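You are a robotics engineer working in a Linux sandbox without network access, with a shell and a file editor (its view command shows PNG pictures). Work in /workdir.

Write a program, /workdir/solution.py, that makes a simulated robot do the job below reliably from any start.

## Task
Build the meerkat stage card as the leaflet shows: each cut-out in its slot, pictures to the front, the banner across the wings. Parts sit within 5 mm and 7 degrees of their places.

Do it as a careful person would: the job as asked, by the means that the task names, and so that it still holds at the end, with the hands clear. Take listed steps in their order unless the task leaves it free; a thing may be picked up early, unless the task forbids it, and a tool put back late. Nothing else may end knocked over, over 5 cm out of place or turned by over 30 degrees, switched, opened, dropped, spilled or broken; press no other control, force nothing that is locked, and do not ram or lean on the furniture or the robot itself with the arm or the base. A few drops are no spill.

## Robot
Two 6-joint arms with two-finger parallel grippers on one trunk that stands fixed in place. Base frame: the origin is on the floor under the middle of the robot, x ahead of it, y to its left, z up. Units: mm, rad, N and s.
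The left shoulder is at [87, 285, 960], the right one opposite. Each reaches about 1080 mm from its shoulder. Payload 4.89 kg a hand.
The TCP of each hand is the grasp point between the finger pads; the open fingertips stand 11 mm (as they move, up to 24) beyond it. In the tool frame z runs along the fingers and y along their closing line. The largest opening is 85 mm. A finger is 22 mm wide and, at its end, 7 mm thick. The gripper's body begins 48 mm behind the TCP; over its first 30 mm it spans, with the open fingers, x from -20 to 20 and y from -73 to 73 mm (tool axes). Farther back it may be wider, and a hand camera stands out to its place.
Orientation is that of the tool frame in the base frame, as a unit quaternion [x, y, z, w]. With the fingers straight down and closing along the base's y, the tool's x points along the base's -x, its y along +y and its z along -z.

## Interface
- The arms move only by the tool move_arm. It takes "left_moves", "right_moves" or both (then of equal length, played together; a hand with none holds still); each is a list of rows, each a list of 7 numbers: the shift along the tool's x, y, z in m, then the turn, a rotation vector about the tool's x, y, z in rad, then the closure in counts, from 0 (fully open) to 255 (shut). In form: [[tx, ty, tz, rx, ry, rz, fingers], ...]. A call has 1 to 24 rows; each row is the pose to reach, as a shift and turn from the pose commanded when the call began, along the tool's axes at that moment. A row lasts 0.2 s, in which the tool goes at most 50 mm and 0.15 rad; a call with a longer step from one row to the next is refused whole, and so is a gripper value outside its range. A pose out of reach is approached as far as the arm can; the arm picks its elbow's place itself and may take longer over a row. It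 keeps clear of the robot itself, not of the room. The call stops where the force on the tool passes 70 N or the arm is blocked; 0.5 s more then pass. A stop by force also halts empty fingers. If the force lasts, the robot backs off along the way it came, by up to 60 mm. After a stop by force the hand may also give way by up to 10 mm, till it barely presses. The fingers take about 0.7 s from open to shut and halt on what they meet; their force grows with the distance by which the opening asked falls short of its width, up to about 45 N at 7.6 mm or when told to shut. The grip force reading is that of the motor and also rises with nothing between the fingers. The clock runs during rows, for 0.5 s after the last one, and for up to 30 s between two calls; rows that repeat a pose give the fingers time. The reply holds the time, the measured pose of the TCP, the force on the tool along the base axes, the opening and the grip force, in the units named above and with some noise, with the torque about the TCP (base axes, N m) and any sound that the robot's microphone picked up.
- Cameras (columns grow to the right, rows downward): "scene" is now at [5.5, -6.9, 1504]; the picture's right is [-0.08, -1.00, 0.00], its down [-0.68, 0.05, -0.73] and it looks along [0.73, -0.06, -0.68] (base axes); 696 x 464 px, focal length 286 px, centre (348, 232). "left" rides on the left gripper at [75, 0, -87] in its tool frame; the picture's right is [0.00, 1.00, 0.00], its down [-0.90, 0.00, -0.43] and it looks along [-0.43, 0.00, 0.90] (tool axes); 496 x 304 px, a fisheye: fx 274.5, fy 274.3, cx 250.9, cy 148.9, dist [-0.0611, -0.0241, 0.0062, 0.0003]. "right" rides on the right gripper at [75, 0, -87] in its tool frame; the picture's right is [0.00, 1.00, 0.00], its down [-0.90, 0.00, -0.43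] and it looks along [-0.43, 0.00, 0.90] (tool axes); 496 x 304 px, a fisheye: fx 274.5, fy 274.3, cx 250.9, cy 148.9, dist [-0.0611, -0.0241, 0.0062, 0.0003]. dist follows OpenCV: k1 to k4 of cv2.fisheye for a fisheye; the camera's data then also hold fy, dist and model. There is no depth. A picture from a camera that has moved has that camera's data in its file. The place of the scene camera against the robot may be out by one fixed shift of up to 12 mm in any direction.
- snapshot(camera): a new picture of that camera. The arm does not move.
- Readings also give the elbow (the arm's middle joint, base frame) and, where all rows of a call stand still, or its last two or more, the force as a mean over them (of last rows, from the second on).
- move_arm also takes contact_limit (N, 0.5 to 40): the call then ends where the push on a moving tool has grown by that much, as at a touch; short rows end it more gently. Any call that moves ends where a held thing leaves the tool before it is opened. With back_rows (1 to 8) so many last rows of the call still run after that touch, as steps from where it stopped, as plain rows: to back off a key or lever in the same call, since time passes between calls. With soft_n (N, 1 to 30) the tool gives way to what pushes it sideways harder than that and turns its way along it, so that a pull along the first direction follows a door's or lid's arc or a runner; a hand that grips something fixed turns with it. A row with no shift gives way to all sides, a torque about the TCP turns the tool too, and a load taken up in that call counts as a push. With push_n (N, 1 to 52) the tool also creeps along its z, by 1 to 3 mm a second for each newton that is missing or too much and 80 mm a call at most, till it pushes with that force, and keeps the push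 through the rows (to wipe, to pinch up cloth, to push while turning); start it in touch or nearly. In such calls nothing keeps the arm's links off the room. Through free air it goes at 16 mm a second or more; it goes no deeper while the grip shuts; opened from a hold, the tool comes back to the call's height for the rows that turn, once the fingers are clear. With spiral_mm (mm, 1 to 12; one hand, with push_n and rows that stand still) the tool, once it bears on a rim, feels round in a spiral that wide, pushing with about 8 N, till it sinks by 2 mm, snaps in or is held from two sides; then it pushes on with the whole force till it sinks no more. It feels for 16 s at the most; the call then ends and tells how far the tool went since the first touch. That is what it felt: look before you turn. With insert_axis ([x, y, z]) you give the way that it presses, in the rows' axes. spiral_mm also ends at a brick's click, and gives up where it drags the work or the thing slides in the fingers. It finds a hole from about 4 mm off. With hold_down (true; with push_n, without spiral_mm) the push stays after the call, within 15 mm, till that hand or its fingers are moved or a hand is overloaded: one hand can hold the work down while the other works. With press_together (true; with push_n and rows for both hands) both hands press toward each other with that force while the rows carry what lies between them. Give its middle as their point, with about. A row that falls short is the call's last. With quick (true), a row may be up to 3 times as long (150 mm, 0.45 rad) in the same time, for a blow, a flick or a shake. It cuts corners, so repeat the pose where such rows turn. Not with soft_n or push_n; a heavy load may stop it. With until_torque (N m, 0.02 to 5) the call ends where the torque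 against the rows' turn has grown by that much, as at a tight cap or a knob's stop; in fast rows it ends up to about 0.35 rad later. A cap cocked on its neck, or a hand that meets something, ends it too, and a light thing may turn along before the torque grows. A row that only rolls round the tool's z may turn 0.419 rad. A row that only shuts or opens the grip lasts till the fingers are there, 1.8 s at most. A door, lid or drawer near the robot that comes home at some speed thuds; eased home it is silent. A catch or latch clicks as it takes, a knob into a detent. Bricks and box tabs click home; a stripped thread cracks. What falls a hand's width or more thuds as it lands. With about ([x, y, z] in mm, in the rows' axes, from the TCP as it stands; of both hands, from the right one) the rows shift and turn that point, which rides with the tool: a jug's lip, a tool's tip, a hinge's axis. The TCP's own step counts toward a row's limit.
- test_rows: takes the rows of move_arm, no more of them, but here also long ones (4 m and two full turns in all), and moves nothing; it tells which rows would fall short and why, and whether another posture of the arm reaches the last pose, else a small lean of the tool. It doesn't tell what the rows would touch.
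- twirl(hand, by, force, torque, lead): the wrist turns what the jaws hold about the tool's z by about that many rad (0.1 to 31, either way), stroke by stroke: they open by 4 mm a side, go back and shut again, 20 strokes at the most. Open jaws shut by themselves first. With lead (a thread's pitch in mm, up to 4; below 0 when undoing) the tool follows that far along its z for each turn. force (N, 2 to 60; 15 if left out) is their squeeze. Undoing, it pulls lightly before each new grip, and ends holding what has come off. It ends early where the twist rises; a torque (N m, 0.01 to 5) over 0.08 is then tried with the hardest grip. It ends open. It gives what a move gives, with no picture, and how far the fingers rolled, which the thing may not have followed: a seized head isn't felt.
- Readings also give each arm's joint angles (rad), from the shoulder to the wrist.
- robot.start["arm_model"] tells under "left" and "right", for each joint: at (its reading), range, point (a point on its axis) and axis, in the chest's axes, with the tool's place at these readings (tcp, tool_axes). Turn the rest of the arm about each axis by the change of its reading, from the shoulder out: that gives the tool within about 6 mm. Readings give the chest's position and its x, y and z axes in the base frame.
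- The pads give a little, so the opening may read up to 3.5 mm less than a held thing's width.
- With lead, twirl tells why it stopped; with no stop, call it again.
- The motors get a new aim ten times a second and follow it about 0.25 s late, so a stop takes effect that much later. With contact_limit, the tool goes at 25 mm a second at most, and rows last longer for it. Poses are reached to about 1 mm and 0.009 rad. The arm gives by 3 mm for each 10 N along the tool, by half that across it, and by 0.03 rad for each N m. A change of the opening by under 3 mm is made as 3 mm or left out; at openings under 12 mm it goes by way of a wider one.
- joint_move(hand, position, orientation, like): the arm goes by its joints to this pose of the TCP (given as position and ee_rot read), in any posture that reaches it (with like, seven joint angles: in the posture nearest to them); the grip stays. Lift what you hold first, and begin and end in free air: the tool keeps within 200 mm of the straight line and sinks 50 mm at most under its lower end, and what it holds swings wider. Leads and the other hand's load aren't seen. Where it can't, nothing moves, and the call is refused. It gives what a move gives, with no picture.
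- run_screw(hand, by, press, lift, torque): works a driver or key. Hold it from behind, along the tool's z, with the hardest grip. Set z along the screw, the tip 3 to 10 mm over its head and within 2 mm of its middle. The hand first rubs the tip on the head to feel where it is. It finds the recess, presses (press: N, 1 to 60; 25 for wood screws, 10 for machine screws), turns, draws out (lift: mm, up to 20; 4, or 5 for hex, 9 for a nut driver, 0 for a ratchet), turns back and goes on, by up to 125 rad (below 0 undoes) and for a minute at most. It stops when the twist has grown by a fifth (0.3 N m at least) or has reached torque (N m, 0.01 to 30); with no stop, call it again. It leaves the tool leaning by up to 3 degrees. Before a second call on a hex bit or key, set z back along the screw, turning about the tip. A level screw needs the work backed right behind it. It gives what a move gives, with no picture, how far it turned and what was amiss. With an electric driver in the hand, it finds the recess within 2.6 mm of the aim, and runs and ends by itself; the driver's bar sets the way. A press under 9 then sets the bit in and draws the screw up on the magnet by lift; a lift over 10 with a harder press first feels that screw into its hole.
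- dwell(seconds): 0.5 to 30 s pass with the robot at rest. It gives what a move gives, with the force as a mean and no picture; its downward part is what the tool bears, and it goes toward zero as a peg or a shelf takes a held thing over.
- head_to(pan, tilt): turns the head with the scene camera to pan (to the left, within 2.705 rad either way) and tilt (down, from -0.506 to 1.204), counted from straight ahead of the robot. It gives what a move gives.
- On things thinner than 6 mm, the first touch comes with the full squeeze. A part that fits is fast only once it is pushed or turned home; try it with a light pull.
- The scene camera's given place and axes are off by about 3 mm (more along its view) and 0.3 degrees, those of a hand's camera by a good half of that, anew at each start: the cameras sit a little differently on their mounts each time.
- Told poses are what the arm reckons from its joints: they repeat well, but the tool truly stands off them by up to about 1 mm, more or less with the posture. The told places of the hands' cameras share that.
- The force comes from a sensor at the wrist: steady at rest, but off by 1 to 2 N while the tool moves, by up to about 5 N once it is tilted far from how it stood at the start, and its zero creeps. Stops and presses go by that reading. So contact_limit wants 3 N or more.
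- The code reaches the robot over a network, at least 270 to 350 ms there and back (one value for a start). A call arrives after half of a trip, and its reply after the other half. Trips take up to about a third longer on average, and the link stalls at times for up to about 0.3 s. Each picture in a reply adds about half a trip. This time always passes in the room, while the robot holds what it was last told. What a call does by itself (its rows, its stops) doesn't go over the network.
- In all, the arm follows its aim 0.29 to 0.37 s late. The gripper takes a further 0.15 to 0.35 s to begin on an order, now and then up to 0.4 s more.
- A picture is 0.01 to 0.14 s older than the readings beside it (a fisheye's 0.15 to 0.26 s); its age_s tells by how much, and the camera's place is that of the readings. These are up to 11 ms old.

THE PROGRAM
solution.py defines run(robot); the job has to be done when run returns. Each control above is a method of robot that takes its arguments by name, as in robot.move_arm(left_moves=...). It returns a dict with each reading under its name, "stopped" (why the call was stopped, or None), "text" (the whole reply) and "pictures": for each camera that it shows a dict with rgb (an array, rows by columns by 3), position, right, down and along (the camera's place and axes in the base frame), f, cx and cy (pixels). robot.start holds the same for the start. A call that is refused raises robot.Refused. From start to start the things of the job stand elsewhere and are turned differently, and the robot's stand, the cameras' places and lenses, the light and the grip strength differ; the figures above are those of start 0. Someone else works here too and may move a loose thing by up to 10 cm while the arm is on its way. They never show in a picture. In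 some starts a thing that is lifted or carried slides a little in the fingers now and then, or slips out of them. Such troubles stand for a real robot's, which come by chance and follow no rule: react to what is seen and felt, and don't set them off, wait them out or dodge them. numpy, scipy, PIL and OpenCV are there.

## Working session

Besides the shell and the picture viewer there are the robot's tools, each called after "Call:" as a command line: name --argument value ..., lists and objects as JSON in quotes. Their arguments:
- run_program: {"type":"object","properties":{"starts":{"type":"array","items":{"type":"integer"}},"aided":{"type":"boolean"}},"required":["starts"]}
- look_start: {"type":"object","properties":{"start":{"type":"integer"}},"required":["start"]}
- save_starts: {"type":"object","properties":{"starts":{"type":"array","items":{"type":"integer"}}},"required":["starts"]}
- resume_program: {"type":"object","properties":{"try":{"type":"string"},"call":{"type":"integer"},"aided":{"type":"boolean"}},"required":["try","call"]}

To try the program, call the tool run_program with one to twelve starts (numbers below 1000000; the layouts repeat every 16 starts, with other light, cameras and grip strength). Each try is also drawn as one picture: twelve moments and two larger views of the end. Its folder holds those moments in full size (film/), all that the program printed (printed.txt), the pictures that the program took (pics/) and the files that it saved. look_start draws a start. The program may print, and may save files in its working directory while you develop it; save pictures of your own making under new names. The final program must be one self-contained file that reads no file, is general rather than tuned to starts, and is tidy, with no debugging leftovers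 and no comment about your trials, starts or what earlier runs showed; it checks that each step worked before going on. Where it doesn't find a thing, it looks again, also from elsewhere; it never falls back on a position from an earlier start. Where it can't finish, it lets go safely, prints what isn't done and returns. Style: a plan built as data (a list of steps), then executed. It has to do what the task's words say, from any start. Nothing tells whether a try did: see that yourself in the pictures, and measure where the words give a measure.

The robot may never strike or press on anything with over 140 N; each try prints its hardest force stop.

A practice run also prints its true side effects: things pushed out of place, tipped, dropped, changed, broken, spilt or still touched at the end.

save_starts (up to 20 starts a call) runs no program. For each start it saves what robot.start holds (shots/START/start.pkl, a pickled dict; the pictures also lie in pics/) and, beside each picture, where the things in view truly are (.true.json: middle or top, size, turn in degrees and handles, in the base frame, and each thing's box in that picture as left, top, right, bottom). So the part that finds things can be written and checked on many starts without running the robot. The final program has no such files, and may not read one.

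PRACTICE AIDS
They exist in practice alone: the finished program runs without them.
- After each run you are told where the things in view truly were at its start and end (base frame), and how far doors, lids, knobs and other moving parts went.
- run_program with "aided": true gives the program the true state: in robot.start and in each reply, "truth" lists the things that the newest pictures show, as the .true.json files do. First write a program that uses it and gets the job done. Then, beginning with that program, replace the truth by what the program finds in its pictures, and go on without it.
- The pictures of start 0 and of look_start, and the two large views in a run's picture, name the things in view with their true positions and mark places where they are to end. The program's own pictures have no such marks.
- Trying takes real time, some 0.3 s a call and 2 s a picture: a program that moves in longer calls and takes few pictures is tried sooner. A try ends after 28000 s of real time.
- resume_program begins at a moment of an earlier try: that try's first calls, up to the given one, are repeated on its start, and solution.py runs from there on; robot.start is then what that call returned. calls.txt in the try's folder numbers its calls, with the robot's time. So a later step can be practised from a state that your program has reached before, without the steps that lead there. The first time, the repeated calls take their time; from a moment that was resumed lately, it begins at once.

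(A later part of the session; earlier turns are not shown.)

View /workdir/pics/a.png

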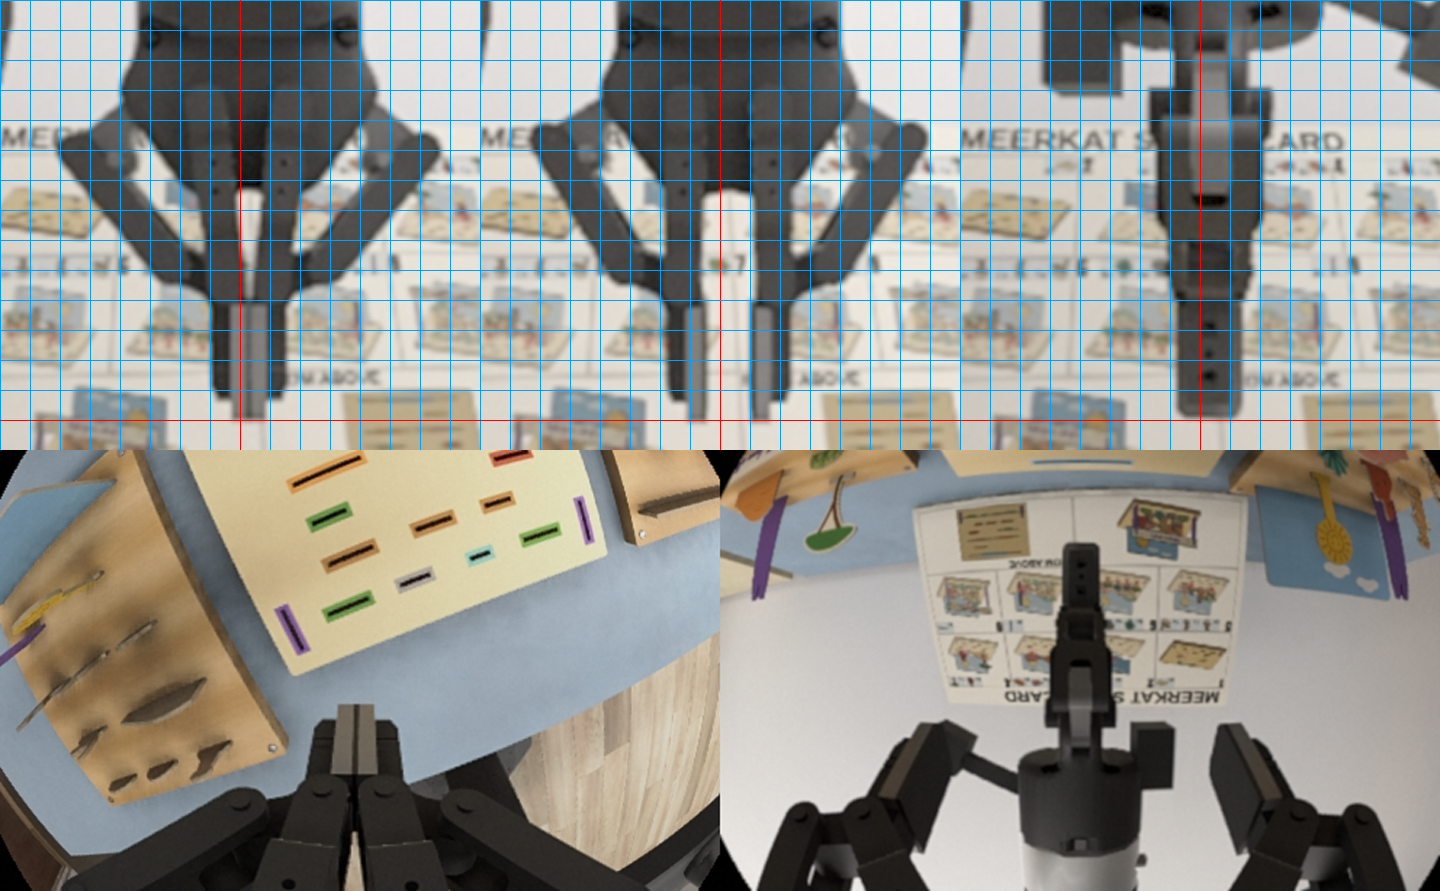

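```bash
cd /workdir; cat > dev/lib1.py <<'EOF'
import numpy as np, cv2, pickle
from scipy.spatial.transform import Rotation as Rot
np.set_printoptions(precision=2,suppress=True,linewidth=200)
DOWN=np.diag([-1.,1,-1])
def rot(v): return Rot.from_rotvec(v).as_matrix()
def rv(R): return Rot.from_matrix(R).as_rotvec()
def att(yaw=0,pitch=0,tilt=0):
    return rot(np.radians([-tilt,-pitch,0]))@rot([0,0,np.radians(yaw)])@DOWN
def split(R):
    z=-R[:,2]; ax=np.cross([0,0,1],z); n=np.linalg.norm(ax)
    lean=ax*(np.arctan2(n,z[2])/n if n>1e-9 else 1)
    Y=rot(-lean)@R@DOWN
    return np.array([lean[0],lean[1],np.arctan2(Y[1,0],Y[0,0])])
def join(a): return rot([a[0],a[1],0])@rot([0,0,a[2]])@DOWN
def counts(gap): return float(np.clip(255*(1-gap/85.),0,255))
LOG={}
class Arm:
    def __init__(s, robot, name):
        s.robot=robot; s.name=name; s.grip=0 if robot.start[name+'_finger_gap']>10 else 255
        s.upd(robot.start); s.cp=s.p.copy(); s.cR=s.R.copy()
    def upd(s,r):
        s.r=r
        s.p=np.array(r[s.name+'_position'],float)
        s.R=Rot.from_quat(r[s.name+'_ee_rot']).as_matrix()
        s.f=np.array(r[s.name+'_force']); s.m=np.array(r[s.name+'_moment']); s.gap=r[s.name+'_finger_gap']
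    def go(s,p,R=None,grip=None,step=45,hold=0,**kw):
        p=np.array(p,float); R=s.cR if R is None else R
        if grip is not None: s.grip=grip
        a,b=split(s.cR),split(R); p0=s.cp
        n=max(1,int(np.ceil(max(np.linalg.norm(p-p0)/step,(np.linalg.norm((a-b)[:2])+abs(a[2]-b[2]))/0.14))))
        path=[(p0+(p-p0)*i/n,join(a+(b-a)*i/n)) for i in range(1,n+1)]; path+=[path[-1]]*hold
        while path:
            part,path=path[:24],path[24:]
            rows=[[*map(float,s.cR.T@(q-s.cp)/1000),*map(float,rv(s.cR.T@Q)),s.grip] for q,Q in part]
            s.upd(s.robot.move_arm(**{s.name+'_moves':rows},**kw))
            if s.r['stopped']:
                d=p-p0; t=(s.p-p0)@d/(d@d); s.cp=p0+d*t; s.cR=join(a+(b-a)*t); return
            s.cp,s.cR=part[-1]
    def rel(s,d,**kw): s.go(s.cp+d,**kw)
    def fingers(s,c): s.go(s.cp,grip=c)
    def err(s): return '%s %s'%(s.p-s.cp,rv(s.R@s.cR.T)*1000)
    def say(s,tag):
        print(tag,'t',s.r['t'],'p',s.p,'f',s.f,'m',s.m,'gap',s.gap,s.r[s.name+'_grip_force'],(s.r['stopped'] or '')[:60])
    def shot(s,name):
        r=s.robot.snapshot(camera=s.name); r['state']=s.r; LOG[name]=r
        return r['pictures'][s.name]
def dump(): pickle.dump(LOG,open('log.pkl','wb'))
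EOF
cat dev/lib1.py > solution.py; cat >> solution.py <<'EOF'

def run(robot):
    L=Arm(robot,'left'); R=Arm(robot,'right')
    R.go([560,-300,1050],att())
    G=att(-90); L.go([755,70,1000],G,counts(18))
    def e(tag): print(tag,L.r['t'],L.err())
    e('arrive')
    L.rel([0,0,0]); e('still')
    for d in [[0,0,-100],[0,0,-3],[0,0,-3],[0,0,-2],[.3,0,-2],[.3,0,-2],[0,.3,-2],[0,0,5],[50,0,0],[0,0,-4],[-50,0,0],[0,0,-4],[0,50,0],[0,0,-4],[0,-50,0],[0,0,-4]]: L.rel(d); e(str(d))
    for st in (0.5,1,2,4): L.rel([0,0,-8],step=st,contact_limit=4); e('step%.1f'%st)
    L.go([695,335,900],G); e('rack'); L.go([695,335,810],G); e('rack'); L.go([695,335,792],G,step=6);e('rack'); L.fingers(255); L.rel([0,0,20],step=5); L.go([695,335,900],G); L.go([755,70,900],G)
    for dx,dy in [(0,0),(-2.4,0),(-1.8,0),(-1.2,0),(-.6,0),(.6,0),(1.2,0),(1.8,0),(2.4,0),(0,-3),(0,-2.2),(0,-1.5),(0,1.5),(0,2.2),(0,3)]:
        L.go([755+dx,70+dy,809],G,hold=1); p0=L.p.copy()
        if dx==0 and dy==0: L.shot('hover')
        L.rel([0,0,-10],step=1.5,contact_limit=4,hold=1); print(dx,dy,p0-[755,70,806],'->',L.p-[755,70,806],L.f,L.m,bool(L.r['stopped']))
        L.go([*L.cp[:2],812])
    L.go([755,70,809],G); L.rel([0,0,-14],step=2,contact_limit=5); L.say('in')
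    if not L.r['stopped']:
      for ax in (0,1):
        for d in [1]*3+[-1]*6+[1]*3:
            v=np.zeros(3); v[ax]=d; L.rel(v,hold=2); print(ax,L.cp-[755,70,792],L.p-[755,70,792],L.f)
      L.rel([-8,0,0],step=1,contact_limit=10); L.say('push')
    L.fingers(counts(16)); L.rel([0,0,100]); L.shot('after'); print([t for t in LOG['after']['truth'] if 'plinth' in t['name'] or 'grass' in t['name']])
    dump()
EOF
```

```text
(no output)
```

Call:
run_program --starts '[0]' --aided true

```text
start 0: the program ran to its end; ended at 125 s after 81 calls; force stops 0; side effects: none; picture: runs/006_start0/film.png
truly, at the start (base frame, mm): sky panel middle [915.0, 275.0, 807.0], turned -90.0 degrees; sun cut-out middle [860.0, 235.0, 800.0], turned -90.0 degrees; high dune cut-out middle [805.0, -335.0, 777.0], turned -90.0 degrees; low dune cut-out middle [750.0, 230.0, 772.0], turned -90.0 degrees; tree cut-out middle [860.0, -240.0, 793.0], turned -90.0 degrees; termite mound cut-out middle [805.0, 275.0, 781.0], turned -90.0 degrees; trotting meerkat cut-out middle [750.0, 330.0, 777.0], turned -90.0 degrees; standing meerkat cut-out middle [805.0, 337.0, 790.0], turned -90.0 degrees; meerkat pup cut-out middle [695.0, 213.0, 771.0], turned -90.0 degrees; grass cut-out middle [695.0, 335.0, 762.0], turned -90.0 degrees; grass cut-out middle [805.0, -225.0, 762.0], turned -90.0 degrees; boulder cut-out middle [695.0, 275.0, 762.0], turned -90.0 degrees; aloe cut-out middle [805.0, 213.0, 768.0], turned -90.0 degrees; purple wing middle [860.0, 335.0, 811.0], turned -90.0 degrees; purple wing middle [860.0, -350.0, 811.0], turned -90.0 degrees; greeting banner middle [750.0, -295.0, 763.0], turned -90.0 degrees
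truly, at the end (base frame, mm): sky panel middle [915.0, 275.0, 807.0], turned -90.0 degrees; sun cut-out middle [860.0, 235.0, 800.0], turned -90.0 degrees; high dune cut-out middle [805.0, -335.0, 777.0], turned -90.0 degrees; low dune cut-out middle [750.0, 230.0, 772.0], turned -90.0 degrees; tree cut-out middle [860.0, -240.0, 793.0], turned -90.0 degrees; termite mound cut-out middle [805.0, 275.0, 781.0], turned -90.0 degrees; trotting meerkat cut-out middle [750.0, 330.0, 777.0], turned -90.0 degrees; standing meerkat cut-out middle [805.0, 337.0, 790.0], turned -90.0 degrees; meerkat pup cut-out middle [695.0, 213.0, 771.0], turned -90.0 degrees; grass cut-out middle [754.0, 70.0, 762.0], turned -90.0 degrees; grass cut-out middle [805.0, -225.0, 762.0], turned -90.0 degrees; boulder cut-out middle [695.0, 275.0, 762.0], turned -90.0 degrees; aloe cut-out middle [805.0, 213.0, 768.0], turned -90.0 degrees; purple wing middle [860.0, 335.0, 811.0], turned -90.0 degrees; purple wing middle [860.0, -350.0, 811.0], turned -90.0 degrees; greeting banner middle [750.0, -295.0, 763.0], turned -90.0 degrees
1] [1.41 1.41 5.66]
[0, 0.3, -2] 14.9 [-0.1  0.2  0. ] [1.41 1.41 5.66]
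[0, 0, 5] 16.1 [-0.2  0.1  0.7] [0.   0.   5.66]
[50, 0, 0] 17.4 [ 0.  -0.3 -0.1] [2.83 5.66 5.66]
[0, 0, -4] 18.6 [0.  0.2 0. ] [1.41 1.41 5.66]
[-50, 0, 0] 20.0 [-0.2  0.3  0.3] [0.   0.   5.66]
[0, 0, -4] 21.1 [ 0.1  0.5 -0.2] [1.41 1.41 5.66]
[0, 50, 0] 22.5 [-0.1 -0.1  0.2] [-0.    2.83  5.66]
[0, 0, -4] 23.7 [-0.2  0.1  0. ] [1.41 1.41 5.66]
[0, -50, 0] 25.1 [-0.1  0.1 -0.5] [2.83 2.83 5.66]
[0, 0, -4] 26.2 [0.  0.4 0.8] [1.41 1.41 5.66]
step0.5 30.4 [-0.2  0.4  0.5] [1.41 1.41 5.66]
step1.0 33.0 [0.1 0.  0.2] [1.41 1.41 5.66]
step2.0 34.7 [-0.1  0.2 -0.4] [1.41 4.24 5.66]
step4.0 36.1 [0.3 0.1 0.2] [1.41 1.41 5.66]
rack 38.5 [-0.3  0.4  0.3] [-2.83 -0.    5.66]
rack 39.9 [-0.5  0.1 -0.1] [-0.    2.83  5.66]
rack 41.5 [-0.3  0.2  0. ] [1.41 1.41 5.66]
0 0 [ 0.5 -0.2  2.9] -> [ 0.6  0.1 -6.3] [3.6 0.2 2.2] [-0.08  0.01  0.06] False
-2.4 0 [-2.   0.3  3.5] -> [-2.2  0.3 -0.6] [ 0.6 -0.5  0.8] [0.05 0.1  0.01] True
-1.8 0 [-2.1  0.5  3.8] -> [-2.1  0.3 -0.3] [ 0.6 -0.8  0.2] [0.12 0.12 0.01] True
-1.2 0 [-1.1 -0.2  2.6] -> [-1.6  0.1 -0.5] [ 0.5 -0.9  1.4] [0.12 0.06 0.01] True
-0.6 0 [-0.6 -0.2  2.6] -> [-0.1 -0.2 -6.5] [ 1.  -0.4  0.5] [0.03 0.1  0.02] False
0.6 0 [ 0.4 -0.2  3. ] -> [ 0.5  0.1 -0.4] [ 0.1 -0.9  0.7] [0.12 0.07 0.02] True
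1.2 0 [1.4 0.  2.4] -> [ 1.5 -0.3 -0.3] [ 1.1 -0.9  0.8] [0.11 0.17 0.01] True
1.8 0 [ 1.4 -0.2  2.7] -> [ 1.4 -0.3 -0.4] [ 0.2 -0.4  1.1] [0.05 0.04 0.02] True
2.4 0 [ 2.7 -0.4  2.6] -> [ 2.8  0.2 -0.5] [ 0.  -0.7  0.9] [0.1  0.06 0.02] True
0 -3 [ 0.3 -2.8  3.4] -> [ 0.4 -2.9 -0.4] [ 0.9 -0.8  0.4] [0.1  0.18 0.02] True
0 -2.2 [ 0.4 -2.7  2.8] -> [ 0.5 -2.  -0.3] [ 0.6 -1.2  1. ] [0.15 0.12 0.02] True
0 -1.5 [ 0.6 -2.2  2.8] -> [ 0.4 -1.3 -0.6] [ 0.8 -0.9 -0.2] [0.11 0.2  0.02] True
0 1.5 [0.3 1.8 3.4] -> [-0.2  1.  -1.5] [-0.1 -0.8  0. ] [-0.01  0.03  0.02] True
0 2.2 [-0.2  2.3  3. ] -> [-0.3  2.1 -0.4] [ 1.2 -1.5  1.4] [0.19 0.2  0.02] True
0 3 [-0.4  3.3  2.6] -> [-0.5  3.3 -0.4] [ 0.6 -0.3  0.7] [0.03 0.1  0.03] True
in t 121.8 p [755.5  70.1 805.6] f [ 1.  -0.5  0.6] m [0.06 0.18 0.03] gap 2.8 39.6 stopped in row 5 (left hand): the force on the tool changed 
[{'name': 'grass cut-out', 'centre': [754.0, 70.0, 762.0], 'size': [42.0, 3.0, 36.0], 'yaw': -90.0, 'tilt': 0, 'foot_top_z': [744.0, 780.0]}, {'name': 'grass cut-out', 'centre': [805.0, -225.0, 762.0], 'size': [42.0, 3.0, 36.0], 'yaw': -90.0, 'tilt': 0, 'foot_top_z': [744.0, 780.0]}]
```

```bash
cd /workdir; cut -c1-150 runs/006_start0/printed.txt | head -50
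```

```text
arrive 5.1 [-0.2 -0.6  0.5] [2.83 2.83 1.41]
still 6.3 [ 0.  -0.2  0.3] [1.41 1.41 5.66]
[0, 0, -100] 7.9 [ 0.4 -0.3  0. ] [2.83 2.83 5.66]
[0, 0, -3] 9.1 [ 0.1 -0.5  0.3] [1.41 1.41 5.66]
[0, 0, -3] 10.2 [ 0.1 -0.5  0.2] [0.   0.   5.66]
[0, 0, -2] 11.4 [ 0.3 -0.6  0. ] [1.41 1.41 5.66]
[0.3, 0, -2] 12.5 [-0.2 -0.6  0.3] [1.41 1.41 5.66]
[0.3, 0, -2] 13.7 [-0.3  0.7  0.1] [1.41 1.41 5.66]
[0, 0.3, -2] 14.9 [-0.1  0.2  0. ] [1.41 1.41 5.66]
[0, 0, 5] 16.1 [-0.2  0.1  0.7] [0.   0.   5.66]
[50, 0, 0] 17.4 [ 0.  -0.3 -0.1] [2.83 5.66 5.66]
[0, 0, -4] 18.6 [0.  0.2 0. ] [1.41 1.41 5.66]
[-50, 0, 0] 20.0 [-0.2  0.3  0.3] [0.   0.   5.66]
[0, 0, -4] 21.1 [ 0.1  0.5 -0.2] [1.41 1.41 5.66]
[0, 50, 0] 22.5 [-0.1 -0.1  0.2] [-0.    2.83  5.66]
[0, 0, -4] 23.7 [-0.2  0.1  0. ] [1.41 1.41 5.66]
[0, -50, 0] 25.1 [-0.1  0.1 -0.5] [2.83 2.83 5.66]
[0, 0, -4] 26.2 [0.  0.4 0.8] [1.41 1.41 5.66]
step0.5 30.4 [-0.2  0.4  0.5] [1.41 1.41 5.66]
step1.0 33.0 [0.1 0.  0.2] [1.41 1.41 5.66]
step2.0 34.7 [-0.1  0.2 -0.4] [1.41 4.24 5.66]
step4.0 36.1 [0.3 0.1 0.2] [1.41 1.41 5.66]
rack 38.5 [-0.3  0.4  0.3] [-2.83 -0.    5.66]
rack 39.9 [-0.5  0.1 -0.1] [-0.    2.83  5.66]
rack 41.5 [-0.3  0.2  0. ] [1.41 1.41 5.66]
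0 0 [ 0.5 -0.2  2.9] -> [ 0.6  0.1 -6.3] [3.6 0.2 2.2] [-0.08  0.01  0.06] False
-2.4 0 [-2.   0.3  3.5] -> [-2.2  0.3 -0.6] [ 0.6 -0.5  0.8] [0.05 0.1  0.01] True
-1.8 0 [-2.1  0.5  3.8] -> [-2.1  0.3 -0.3] [ 0.6 -0.8  0.2] [0.12 0.12 0.01] True
-1.2 0 [-1.1 -0.2  2.6] -> [-1.6  0.1 -0.5] [ 0.5 -0.9  1.4] [0.12 0.06 0.01] True
-0.6 0 [-0.6 -0.2  2.6] -> [-0.1 -0.2 -6.5] [ 1.  -0.4  0.5] [0.03 0.1  0.02] False
0.6 0 [ 0.4 -0.2  3. ] -> [ 0.5  0.1 -0.4] [ 0.1 -0.9  0.7] [0.12 0.07 0.02] True
1.2 0 [1.4 0.  2.4] -> [ 1.5 -0.3 -0.3] [ 1.1 -0.9  0.8] [0.11 0.17 0.01] True
1.8 0 [ 1.4 -0.2  2.7] -> [ 1.4 -0.3 -0.4] [ 0.2 -0.4  1.1] [0.05 0.04 0.02] True
2.4 0 [ 2.7 -0.4  2.6] -> [ 2.8  0.2 -0.5] [ 0.  -0.7  0.9] [0.1  0.06 0.02] True
0 -3 [ 0.3 -2.8  3.4] -> [ 0.4 -2.9 -0.4] [ 0.9 -0.8  0.4] [0.1  0.18 0.02] True
0 -2.2 [ 0.4 -2.7  2.8] -> [ 0.5 -2.  -0.3] [ 0.6 -1.2  1. ] [0.15 0.12 0.02] True
0 -1.5 [ 0.6 -2.2  2.8] -> [ 0.4 -1.3 -0.6] [ 0.8 -0.9 -0.2] [0.11 0.2  0.02] True
0 1.5 [0.3 1.8 3.4] -> [-0.2  1.  -1.5] [-0.1 -0.8  0. ] [-0.01  0.03  0.02] True
0 2.2 [-0.2  2.3  3. ] -> [-0.3  2.1 -0.4] [ 1.2 -1.5  1.4] [0.19 0.2  0.02] True
0 3 [-0.4  3.3  2.6] -> [-0.5  3.3 -0.4] [ 0.6 -0.3  0.7] [0.03 0.1  0.03] True
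in t 121.8 p [755.5  70.1 805.6] f [ 1.  -0.5  0.6] m [0.06 0.18 0.03] gap 2.8 39.6 stopped in row 5 (left hand): the force on the tool changed 
[{'name': 'grass cut-out', 'centre': [754.0, 70.0, 762.0], 'size': [42.0, 3.0, 36.0], 'yaw': -90.0, 'tilt': 0, 'foot_top_z': [744.0, 780.0]}, {'name':
```

```bash
cd /workdir; cat dev/lib1.py > solution.py; cat >> solution.py <<'EOF'

def rows(A,offs,**kw):
    rr=[[*map(float,A.cR.T@np.array(o)/1000),0,0,0,A.grip] for o in offs]
    A.upd(A.robot.move_arm(**{A.name+'_moves':rr},**kw))
def run(robot):
    L=Arm(robot,'left'); R=Arm(robot,'right')
    R.go([560,-300,1050],att())
    G=att(-90); L.go([755,70,1000],G,counts(18))
    for name,src,dst,z in [('grass',(695,335),(755,70),792),('sun',(860,235),(869,-48),861),('sky',(915,275),(897,0),874)]:
        L.go([*src,1000]); L.go([*src,z+20]); L.go([*src,z],step=6); L.fingers(255); L.rel([0,0,20],step=5); L.go([*src,1030]); L.go([*dst,1030])
        o=np.array([*dst,z+14.])
        def e(tag): print(name,tag,'t',L.r['t'],L.p-o,L.f,L.m,(L.r['stopped'] or '')[:80],[l for l in L.r['text'].split('\n') if not l.startswith(('left','right','chest','head','t:'))])
        for mode,dx in [('slide',-2),('slide',2),('pos',-2),('pos',2),('spiral',-2),('spiral',2)]:
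            L.go(o+[dx,0,4],hold=1); e('hover '+mode)
            L.rel([0,0,-7],step=1.5,contact_limit=3); e(' touch')
            if mode=='slide':
                rows(L,[[0,0,0]]*2+[[-dx*2*i/20,0,0] for i in range(1,21)],push_n=3); L.cp=L.cp+[-2*dx,0,0]; L.cp[2]=L.p[2]; e(' slide')
            elif mode=='pos':
                L.go([*L.cp[:2],o[2]-1.5],hold=1); e(' press')
                for i in range(4): L.rel([-dx/2,0,0],hold=1); e('  step')
            else:
                rows(L,[[0,0,0]]*2,push_n=4,spiral_mm=3); L.cp=L.p.copy(); e(' spiral')
            L.go([*(L.p[:2] if mode=='spiral' else o[:2]),L.cp[2]],hold=1); e(' relax')
            if mode=='spiral' and dx>0: break
            L.go([*L.cp[:2],o[2]+6],step=4); e(' out')
        if L.p[2]<o[2]-5:
            L.rel([0,0,3],hold=1); e('in')
            for ax in (0,1):
                for d in [1]*2+[-1]*4+[1]*2:
                    v=np.zeros(3); v[ax]=d; L.rel(v,hold=2); print('   ',ax,L.cp-o,L.p-o,L.f,L.m)
            if name=='sky':
              L.rel([0,8,0],step=1,contact_limit=8); e('push'); L.rel([0,-2,0])
        L.fingers(counts(16)); L.rel([0,0,100]); L.shot('after'); print([(t['name'],t['centre']) for t in LOG['after']['truth'] if 'plinth' in t['name'] or name in t['name']])
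    dump()
EOF
```

```text
(no output)
```

Call:
run_program --starts '[0]' --aided true

```text
start 0: the program ran to its end; ended at 387 s after 179 calls; force stops 1, the hardest at 78 N; side effects: none; picture: runs/007_start0/film.png
truly, at the start (base frame, mm): sky panel middle [915.0, 275.0, 807.0], turned -90.0 degrees; sun cut-out middle [860.0, 235.0, 800.0], turned -90.0 degrees; high dune cut-out middle [805.0, -335.0, 777.0], turned -90.0 degrees; low dune cut-out middle [750.0, 230.0, 772.0], turned -90.0 degrees; tree cut-out middle [860.0, -240.0, 793.0], turned -90.0 degrees; termite mound cut-out middle [805.0, 275.0, 781.0], turned -90.0 degrees; trotting meerkat cut-out middle [750.0, 330.0, 777.0], turned -90.0 degrees; standing meerkat cut-out middle [805.0, 337.0, 790.0], turned -90.0 degrees; meerkat pup cut-out middle [695.0, 213.0, 771.0], turned -90.0 degrees; grass cut-out middle [695.0, 335.0, 762.0], turned -90.0 degrees; grass cut-out middle [805.0, -225.0, 762.0], turned -90.0 degrees; boulder cut-out middle [695.0, 275.0, 762.0], turned -90.0 degrees; aloe cut-out middle [805.0, 213.0, 768.0], turned -90.0 degrees; purple wing middle [860.0, 335.0, 811.0], turned -90.0 degrees; purple wing middle [860.0, -350.0, 811.0], turned -90.0 degrees; greeting banner middle [750.0, -295.0, 763.0], turned -90.0 degrees
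truly, at the end (base frame, mm): sky panel middle [917.0, 275.0, 807.0], turned -90.0 degrees; sun cut-out middle [870.0, -6.0, 813.0], turned -88.0 degrees; high dune cut-out middle [805.0, -335.0, 777.0], turned -90.0 degrees; low dune cut-out middle [750.0, 230.0, 772.0], turned -90.0 degrees; tree cut-out middle [860.0, -240.0, 793.0], turned -90.0 degrees; termite mound cut-out middle [805.0, 275.0, 781.0], turned -90.0 degrees; trotting meerkat cut-out middle [750.0, 330.0, 777.0], turned -90.0 degrees; standing meerkat cut-out middle [805.0, 337.0, 790.0], turned -90.0 degrees; meerkat pup cut-out middle [695.0, 213.0, 771.0], turned -90.0 degrees; grass cut-out middle [755.0, 70.0, 762.0], turned -89.0 degrees; grass cut-out middle [805.0, -225.0, 762.0], turned -90.0 degrees; boulder cut-out middle [695.0, 275.0, 762.0], turned -90.0 degrees; aloe cut-out middle [805.0, 213.0, 768.0], turned -90.0 degrees; purple wing middle [860.0, 335.0, 811.0], turned -90.0 degrees; purple wing middle [860.0, -350.0, 811.0], turned -90.0 degrees; greeting banner middle [750.0, -295.0, 763.0], turned -90.0 degrees
 so far: 1, the hardest at 78 N']
sky  touch t 309.7 [  5.2 159.9  -2.3] [ 0.8 -1.2  0. ] [0.16 0.13 0.03]  ['stops so far: 1, the hardest at 78 N']
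sky  spiral t 322.7 [  9.  159.2 -82.2] [-0.3 -1.3  0.6] [ 0.17 -0.02  0.03]  ['stops so far: 1, the hardest at 78 N']
sky  relax t 324.0 [  9.  159.2 -82.2] [ 0.  -1.5  1. ] [0.2  0.02 0.03]  ['stops so far: 1, the hardest at 78 N']
sky  out t 329.6 [  4.8 159.7   5.4] [ 0.5 -0.7 -0.1] [0.08 0.09 0.01]  ['stops so far: 1, the hardest at 78 N']
sky hover spiral t 331.6 [ 1.4 40.8  3.9] [ 0.4 -0.4  0. ] [0.05 0.07 0.01]  ['stops so far: 1, the hardest at 78 N']
sky  touch t 333.6 [ 2.1 40.8 -2.5] [ 0.7 -0.3  0.4] [0.03 0.12 0.02]  ['stops so far: 1, the hardest at 78 N']
sky  spiral t 346.7 [  6.3  40.1 -82.8] [ 0.3 -0.6  0.4] [0.07 0.06 0.03]  ['stops so far: 1, the hardest at 78 N']
sky  relax t 348.0 [  6.3  40.1 -82.8] [ 0.5 -0.4  0.3] [0.05 0.09 0.02]  ['stops so far: 1, the hardest at 78 N']
sky in t 349.4 [  6.3  40.1 -79.7] [ 0.6 -0.1  0. ] [0.   0.09 0.  ]  ['stops so far: 1, the hardest at 78 N']
    0 [  7.3  40.1 -79.8] [  7.2  40.2 -79.7] [ 0.  -0.3 -0.5] [0.03 0.01 0.01]
    0 [  8.3  40.1 -79.8] [  8.2  40.1 -79.6] [ 0.4 -0.9 -0.2] [0.11 0.07 0.02]
    0 [  7.3  40.1 -79.8] [  7.3  40.1 -80. ] [ 0.5 -1.  -0.1] [0.14 0.08 0.02]
    0 [  6.3  40.1 -79.8] [  5.9  40.2 -79.8] [ 0.7 -1.  -0.3] [0.14 0.12 0.03]
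    0 [  5.3  40.1 -79.8] [  5.1  40.4 -79.9] [ 1.2 -0.9 -0.3] [0.12 0.2  0.02]
    0 [  4.3  40.1 -79.8] [  4.1  40.4 -79.8] [ 0.9 -1.1  0.1] [0.15 0.15 0.01]
    0 [  5.3  40.1 -79.8] [  5.1  40.5 -79.9] [ 0.2 -1.   0.4] [0.13 0.06 0.02]
    0 [  6.3  40.1 -79.8] [  6.1  40.3 -80. ] [ 0.6 -0.7  0. ] [0.09 0.11 0.02]
    1 [  6.3  41.1 -79.8] [  6.1  41.2 -79.8] [ 1.  -0.9 -0.5] [0.11 0.15 0.02]
    1 [  6.3  42.1 -79.8] [  6.1  42.3 -79.6] [ 1.  -1.4 -0.3] [0.19 0.15 0.02]
    1 [  6.3  41.1 -79.8] [  6.1  41.2 -80.2] [ 1.1 -0.3  0.1] [0.04 0.17 0.02]
    1 [  6.3  40.1 -79.8] [  5.9  40.2 -79.8] [ 0.6 -0.7  0.2] [0.1  0.11 0.01]
    1 [  6.3  39.1 -79.8] [  5.8  39.4 -79.9] [ 0.7 -0.7  0.1] [0.09 0.11 0.02]
    1 [  6.3  38.1 -79.8] [  5.8  38.1 -79.9] [ 0.7 -0.2 -0.3] [0.02 0.12 0.02]
    1 [  6.3  39.1 -79.8] [  6.   39.4 -79.6] [ 1.3 -0.3 -0.5] [0.04 0.2  0.01]
    1 [  6.3  40.1 -79.8] [  6.   40.5 -79.8] [ 1.3 -0.9 -0.1] [0.12 0.2  0.02]
sky push t 377.3 [  5.4  47.8 -79.6] [ 0.8 -1.6 -0.3] [0.21 0.12 0.02]  ['stops so far: 1, the hardest at 78 N']
[('sky panel', [917.0, 275.0, 807.0])]
```

```bash
cd /workdir; sed 's/stopped in row.*asked/STOP/; s/\[\]$//' runs/007_start0/printed.txt | grep -v " out \|hover" | cut -c1-190
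```

```text
grass  touch t 25.0 [-2.  -0.2 -0.5] [ 0.5 -0.3  1.2] [0.02 0.08 0.02] STOP; the commanded pose now lies on the row's line, as far along as the tool got"]
grass  slide t 30.4 [ 1.5  0.1 -7.2] [-2.6 -0.7  1.1] [ 0.08  0.14 -0.02]  
grass  relax t 31.7 [ 1.   0.4 -6. ] [ 1.9 -0.1 -0.4] [0.04 0.02 0.  ]  
grass  touch t 37.2 [ 2.2 -0.2 -0.5] [ 0.5 -0.7  0.5] [0.1  0.07 0.01] STOP; the commanded pose now lies on the row's line, as far along as the tool got"]
grass  slide t 42.5 [-0.6  0.1 -8.9] [ 3.7 -0.9  1.9] [0.11 0.02 0.03]  
grass  relax t 43.9 [-0.4  0.1 -8.9] [ 1.8 -1.   0.7] [0.14 0.09 0.03]  
grass  touch t 49.2 [-1.9  0.3 -0.3] [ 0.8 -1.   0.8] [0.13 0.1  0.02] STOP; the commanded pose now lies on the row's line, as far along as the tool got"]
grass  press t 50.5 [-1.9  0.3 -0.3] [ 0.5 -1.   3. ] [0.16 0.08 0.02]  
grass   step t 51.9 [-0.6  0.1 -1.6] [ 0.1 -1.1  0. ] [ 0.12 -0.08  0.03]  
grass   step t 53.4 [ 0.2  0.3 -1.5] [ 0.1 -0.4  0.3] [0.04 0.03 0.02]  
grass   step t 54.7 [ 0.7  0.1 -1.3] [-2.1 -0.8  0.4] [0.11 0.12 0.04]  
grass   step t 56.1 [ 0.8 -0.3 -1.2] [-3.1 -0.5  0.3] [0.1  0.18 0.04]  
grass  relax t 57.4 [ 0.2  0.1 -2.1] [ 0.5 -0.5  0.7] [0.05 0.08 0.01]  
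grass  touch t 62.2 [ 2.2 -0.3 -0.5] [ 1.1 -0.1  0.9] [0.01 0.17 0.02] STOP; the commanded pose now lies on the row's line, as far along as the tool got"]
grass  press t 63.6 [ 2.2 -0.4 -0.5] [ 1.  -0.3  2.8] [0.04 0.18 0.01]  
grass   step t 64.9 [ 1.7 -0.4 -0.6] [ 2.1 -0.3  2.6] [0.08 0.12 0.01]  
grass   step t 66.3 [-0.4  0.1 -1.8] [ 1.4 -0.7  0.2] [0.08 0.21 0.02]  
grass   step t 67.7 [-1.  -0.1 -1.4] [ 2.2 -0.2  0.7] [0.07 0.17 0.04]  
grass   step t 69.0 [-1.2  0.  -1.4] [ 4.3 -0.8  0.2] [0.09 0.12 0.02]  
grass  relax t 70.4 [-0.2 -0.2 -1.5] [ 1.5 -0.3  0.4] [0.04 0.22 0.01]  
grass  touch t 75.4 [-2.3 -0.2 -0.3] [ 1.1 -0.8  0.5] [0.1  0.16 0.02] STOP; the commanded pose now lies on the row's line, as far along as the tool got"]
grass  spiral t 80.5 [ -0.8  -0.8 -14.1] [ 0.4 -0.2  0.4] [0.02 0.08 0.03] stopped in row 2 (left hand): it sank and bears again, or is held from two sides ['the left tool went since the fir
grass  relax t 81.8 [ -0.7  -0.8 -14.1] [0.4 0.  0. ] [0.   0.06 0.03]  
grass  touch t 87.4 [ 2.6  0.2 -0.6] [ 0.6 -0.5  0.4] [0.04 0.1  0.02] STOP; the commanded pose now lies on the row's line, as far along as the tool got"]
grass  spiral t 94.4 [ -0.2   0.3 -14.1] [ 0.9 -0.9  0.2] [0.08 0.1  0.02] stopped in row 2 (left hand): it sank and bears again, or is held from two sides ['the left tool went since the fir
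grass  relax t 95.7 [ -0.2   0.2 -14.1] [ 0.6 -0.7  0.2] [0.09 0.11 0.02]  
grass in t 97.1 [ -0.3   0.1 -11. ] [ 0.7 -0.7 -0.4] [0.08 0.14 0.01]  
    0 [  0.8   0.3 -11.1] [ -0.1   0.1 -11.2] [-1.8 -0.1 -0.1] [ 0.05  0.22 -0.02]
    0 [  1.8   0.3 -11.1] [  0.7   0.1 -11.2] [-3.5  0.3  0.4] [ 0.03  0.23 -0.06]
    0 [  0.8   0.3 -11.1] [  0.5   0.1 -11.2] [-0.8 -0.5 -0.5] [ 0.06  0.07 -0.01]
    0 [ -0.2   0.3 -11.1] [  0.1   0.  -11. ] [ 3.1 -0.6 -0.7] [ 0.07  0.   -0.03]
    0 [ -1.2   0.3 -11.1] [ -0.4   0.  -11. ] [ 3.3 -0.6 -0.9] [ 0.04  0.04 -0.03]
    0 [ -2.2   0.3 -11.1] [ -1.3   0.  -10.9] [ 3.  -0.4 -0.5] [ 0.01  0.   -0.02]
    0 [ -1.2   0.3 -11.1] [ -1.2   0.  -10.9] [ 1.2 -0.3  0.1] [0.05 0.05 0.  ]
    0 [ -0.2   0.3 -11.1] [ -0.5   0.1 -11. ] [-1.3  0.1 -0.4] [-0.06  0.21 -0.02]
    1 [ -0.2   1.3 -11.1] [ -0.4   0.4 -10.9] [ 0.  -3.  -0.7] [-0.04  0.14 -0.01]
    1 [ -0.2   2.3 -11.1] [  0.1   1.7 -10.5] [ 0.5 -4.4  0. ] [0.08 0.13 0.  ]
    1 [ -0.2   1.3 -11.1] [  0.    1.4 -11.1] [ 0.7 -1.4  0.3] [0.07 0.11 0.01]
    1 [ -0.2   0.3 -11.1] [ -0.3   0.5 -11.5] [ 0.3 -0.6 -0.2] [0.09 0.05 0.01]
    1 [ -0.2  -0.7 -11.1] [ -0.2   0.3 -11.4] [0.4 2.2 0.2] [0.13 0.08 0.01]
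    1 [ -0.2  -1.7 -11.1] [ -0.1  -0.4 -11.3] [0.1 2.7 0.1] [ 0.2   0.09 -0.01]
    1 [ -0.2  -0.7 -11.1] [ -0.1  -0.2 -11.4] [ 0.3  0.  -0.6] [0.13 0.05 0.  ]
    1 [ -0.2   0.3 -11.1] [  0.    0.3 -11.2] [-0.2 -0.6 -0.3] [ 0.08 -0.02  0.02]
[('grass cut-out', [755.0, 70.0, 762.0]), ('grass cut-out', [805.0, -225.0, 762.0])]
sun  touch t 142.1 [ -7.1 139.5   0.1] [ 0.7 -1.4  0.5] [0.16 0.11 0.02] STOP; the commanded pose now lies on the row's line, as far along as the tool got"]
sun  slide t 147.5 [ -3.9 139.2  -0.2] [-0.8 -0.7  2.6] [0.13 0.18 0.01]  
sun  relax t 148.9 [ -5.  139.2  -0.2] [ 0.3 -0.6  2.6] [0.04 0.02 0.  ]  
sun  touch t 153.5 [ -3.5 138.9  -0.1] [ 1.  -0.9  0.4] [0.12 0.14 0.01] STOP; the commanded pose now lies on the row's line, as far along as the tool got"]
sun  slide t 158.8 [ -7.1 139.2  -0.1] [ 2.2 -1.   3.4] [0.12 0.03 0.  ]  
sun  relax t 160.2 [ -5.4 139.    0.1] [ 1.1 -0.8  0.9] [0.11 0.19 0.  ]  
sun  touch t 165.0 [ -7.6 139.1   0.1] [ 0.5 -1.   0.3] [0.14 0.05 0.02] STOP; the commanded pose now lies on the row's line, as far along as the tool got"]
sun  press t 166.3 [ -7.6 139.1   0.1] [ 0.  -0.8  3.7] [0.13 0.07 0.02]  
sun   step t 167.7 [ -6.6 139.1  -0.2] [-0.4 -0.6  3.4] [0.16 0.18 0.02]  
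sun   step t 169.1 [ -5.7 139.1  -0.1] [-0.8 -0.3  3.7] [0.11 0.18 0.02]  
sun   step t 170.4 [ -4.8 138.9   0. ] [-0.9 -0.6  3.3] [0.15 0.2  0.03]  
sun   step t 171.8 [ -4.2 138.8  -0.2] [-0.9 -0.7  3.3] [0.15 0.18 0.03]  
sun  relax t 173.2 [ -4.9 138.7  -0.1] [ 0.3 -0.4  2.8] [0.1  0.12 0.01]  
sun  touch t 178.0 [ -3.3 139.5  -0.2] [ 0.1 -0.1  0.2] [0.   0.03 0.01] STOP; the commanded pose now lies on the row's line, as far along as the tool got"]
sun  press t 179.3 [ -3.4 139.5  -0.2] [ 0.1 -0.4  2.9] [0.05 0.04 0.01]  
sun   step t 180.7 [ -4.  139.6  -0.1] [ 0.7 -0.3  1.9] [ 0.03 -0.07  0.01]  
sun   step t 182.0 [ -4.8 139.8  -0.1] [ 0.9 -0.9  2.2] [ 0.12 -0.08  0.01]  
sun   step t 183.3 [ -6.1 139.2  -0.3] [1.5 0.1 2.9] [ 0.11 -0.07  0.  ]  
sun   step t 184.7 [ -6.8 139.3  -0.1] [ 1.5 -1.   3.3] [ 0.15 -0.09  0.  ]  
sun  relax t 186.1 [ -5.5 139.3  -0.2] [-0.2 -0.5  2.9] [0.13 0.04 0.02]  
sun  touch t 191.0 [ -7.8 139.5  -0.1] [ 0.2 -1.1  0.1] [0.16 0.04 0.03] STOP; the commanded pose now lies on the row's line, as far along as the tool got"]
sun  spiral t 208.7 [ -7.2 136.9  -0.1] [0.7 0.3 5.3] [ 0.19 -0.06  0.01]  ['the left tool went since the first touch: [0.0, -2.4, -0.2]']
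sun  relax t 210.0 [ -7.  136.7  -0.1] [0.4 0.3 4.9] [ 0.2  -0.01  0.01]  
sun  touch t 214.9 [-1.3 41.4 -0.2] [ 0.8 -0.3  0.8] [0.05 0.1  0.01] STOP; the commanded pose now lies on the row's line, as far along as the tool got"]
sun  spiral t 232.6 [ 0.3 42.9 -0.5] [-0.5 -0.2  4.3] [0.3  0.2  0.02]  ['the left tool went since the first touch: [1.1, 1.8, -0.1]']
sun  relax t 233.9 [ 0.4 42.9 -0.5] [-0.6 -0.4  4.3] [0.3  0.16 0.01]  
[('sun cut-out', [870.0, -6.0, 813.0])]
sky  touch t 258.6 [  5.1 159.2  -3.7] [ 0.3 -1.4  0.4] [0.18 0.06 0.03]  ['stops so far: 1, the hardest at 78 N']
sky  slide t 264.0 [ 10.6 158.9 -23.4] [ 0.3 -0.3 -0.2] [0.02 0.05 0.03]  ['stops so far: 1, the hardest at 78 N']
sky  relax t 265.3 [  8.6 159.2 -23.3] [ 1.  -0.8  0.1] [0.11 0.17 0.02]  ['stops so far: 1, the hardest at 78 N']
sky  touch t 271.2 [  9.4 159.1  -3. ] [ 0.3 -0.3  0.4] [0.04 0.05 0.03]  ['stops so far: 1, the hardest at 78 N']
sky  slide t 276.6 [  6.5 159.3 -27.1] [ 1.3 -1.1  0.1] [0.14 0.2  0.03]  ['stops so far: 1, the hardest at 78 N']
sky  relax t 277.9 [  8.6 159.4 -26.7] [ 0.4 -0.6  0.4] [0.06 0.08 0.01]  ['stops so far: 1, the hardest at 78 N']
sky  touch t 284.1 [  5.7 159.6  -2. ] [ 1.  -0.7  0. ] [0.08 0.15 0.02]  ['stops so far: 1, the hardest at 78 N']
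sky  press t 285.4 [  6.2 159.4  -1.3] [ 0.6 -0.6 -0.3] [0.07 0.09 0.02]  ['stops so far: 1, the hardest at 78 N']
sky   step t 286.8 [  6.1 159.4  -1.4] [ 0.7 -0.6 -0.5] [0.06 0.1  0.02]  ['stops so far: 1, the hardest at 78 N']
sky   step t 288.2 [  7.1 159.6  -1.3] [ 0.7 -0.5 -0.1] [0.05 0.11 0.02]  ['stops so far: 1, the hardest at 78 N']
sky   step t 289.5 [  8.5 159.5  -0.7] [ 0.4 -0.8 -0.3] [0.09 0.06 0.02]  ['stops so far: 1, the hardest at 78 N']
sky   step t 290.9 [  9.6 159.3  -0.8] [ 0.6 -0.4  0.4] [0.04 0.1  0.01]  ['stops so far: 1, the hardest at 78 N']
sky  relax t 292.2 [  7.4 159.6  -1.1] [ 0.4 -1.1 -0.4] [0.14 0.07 0.02]  ['stops so far: 1, the hardest at 78 N']
sky  touch t 296.8 [  9.1 159.5  -2.3] [ 0.7 -1.1  0.3] [0.13 0.11 0.03]  ['stops so far: 1, the hardest at 78 N']
sky  press t 298.2 [  9.3 159.4  -1.1] [ 0.9 -0.7  0. ] [0.07 0.13 0.03]  ['stops so far: 1, the hardest at 78 N']
sky   step t 299.6 [  8.2 159.5  -1.2] [ 0.7 -0.8  0. ] [0.09 0.11 0.02]  ['stops so far: 1, the hardest at 78 N']
sky   step t 300.9 [  7.2 159.7  -1.2] [ 1.2 -1.1  0. ] [0.15 0.18 0.02]  ['stops so far: 1, the hardest at 78 N']
sky   step t 302.3 [  6.1 159.8  -1.1] [ 1.5 -1.4  0. ] [0.19 0.22 0.03]  ['stops so far: 1, the hardest at 78 N']
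sky   step t 303.7 [  5.  158.8  -1.1] [ 1.3 -0.6 -0.5] [0.08 0.19 0.02]  ['stops so far: 1, the hardest at 78 N']
sky  relax t 305.0 [  7.4 159.5  -1.3] [ 0.6 -0.8 -0.1] [0.09 0.09 0.02]  ['stops so far: 1, the hardest at 78 N']
sky  touch t 309.7 [  5.2 159.9  -2.3] [ 0.8 -1.2  0. ] [0.16 0.13 0.03]  ['stops so far: 1, the hardest at 78 N']
sky  spiral t 322.7 [  9.  159.2 -82.2] [-0.3 -1.3  0.6] [ 0.17 -0.02  0.03]  ['stops so far: 1, the hardest at 78 N']
sky  relax t 324.0 [  9.  159.2 -82.2] [ 0.  -1.5  1. ] [0.2  0.02 0.03]  ['stops so far: 1, the hardest at 78 N']
sky  touch t 333.6 [ 2.1 40.8 -2.5] [ 0.7 -0.3  0.4] [0.03 0.12 0.02]  ['stops so far: 1, the hardest at 78 N']
sky  spiral t 346.7 [  6.3  40.1 -82.8] [ 0.3 -0.6  0.4] [0.07 0.06 0.03]  ['stops so far: 1, the hardest at 78 N']
sky  relax t 348.0 [  6.3  40.1 -82.8] [ 0.5 -0.4  0.3] [0.05 0.09 0.02]  ['stops so far: 1, the hardest at 78 N']
sky in t 349.4 [  6.3  40.1 -79.7] [ 0.6 -0.1  0. ] [0.   0.09 0.  ]  ['stops so far: 1, the hardest at 78 N']
    0 [  7.3  40.1 -79.8] [  7.2  40.2 -79.7] [ 0.  -0.3 -0.5] [0.03 0.01 0.01]
    0 [  8.3  40.1 -79.8] [  8.2  40.1 -79.6] [ 0.4 -0.9 -0.2] [0.11 0.07 0.02]
    0 [  7.3  40.1 -79.8] [  7.3  40.1 -80. ] [ 0.5 -1.  -0.1] [0.14 0.08 0.02]
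    0 [  6.3  40.1 -79.8] [  5.9  40.2 -79.8] [ 0.7 -1.  -0.3] [0.14 0.12 0.03]
    0 [  5.3  40.1 -79.8] [  5.1  40.4 -79.9] [ 1.2 -0.9 -0.3] [0.12 0.2  0.02]
    0 [  4.3  40.1 -79.8] [  4.1  40.4 -79.8] [ 0.9 -1.1  0.1] [0.15 0.15 0.01]
    0 [  5.3  40.1 -79.8] [  5.1  40.5 -79.9] [ 0.2 -1.   0.4] [0.13 0.06 0.02]
    0 [  6.3  40.1 -79.8] [  6.1  40.3 -80. ] [ 0.6 -0.7  0. ] [0.09 0.11 0.02]
    1 [  6.3  41.1 -79.8] [  6.1  41.2 -79.8] [ 1.  -0.9 -0.5] [0.11 0.15 0.02]
    1 [  6.3  42.1 -79.8] [  6.1  42.3 -79.6] [ 1.  -1.4 -0.3] [0.19 0.15 0.02]
    1 [  6.3  41.1 -79.8] [  6.1  41.2 -80.2] [ 1.1 -0.3  0.1] [0.04 0.17 0.02]
    1 [  6.3  40.1 -79.8] [  5.9  40.2 -79.8] [ 0.6 -0.7  0.2] [0.1  0.11 0.01]
    1 [  6.3  39.1 -79.8] [  5.8  39.4 -79.9] [ 0.7 -0.7  0.1] [0.09 0.11 0.02]
    1 [  6.3  38.1 -79.8] [  5.8  38.1 -79.9] [ 0.7 -0.2 -0.3] [0.02 0.12 0.02]
    1 [  6.3  39.1 -79.8] [  6.   39.4 -79.6] [ 1.3 -0.3 -0.5] [0.04 0.2  0.01]
    1 [  6.3  40.1 -79.8] [  6.   40.5 -79.8] [ 1.3 -0.9 -0.1] [0.12 0.2  0.02]
sky push t 377.3 [  5.4  47.8 -79.6] [ 0.8 -1.6 -0.3] [0.21 0.12 0.02]  ['stops so far: 1, the hardest at 78 N']
[('sky panel', [917.0, 275.0, 807.0])]
```

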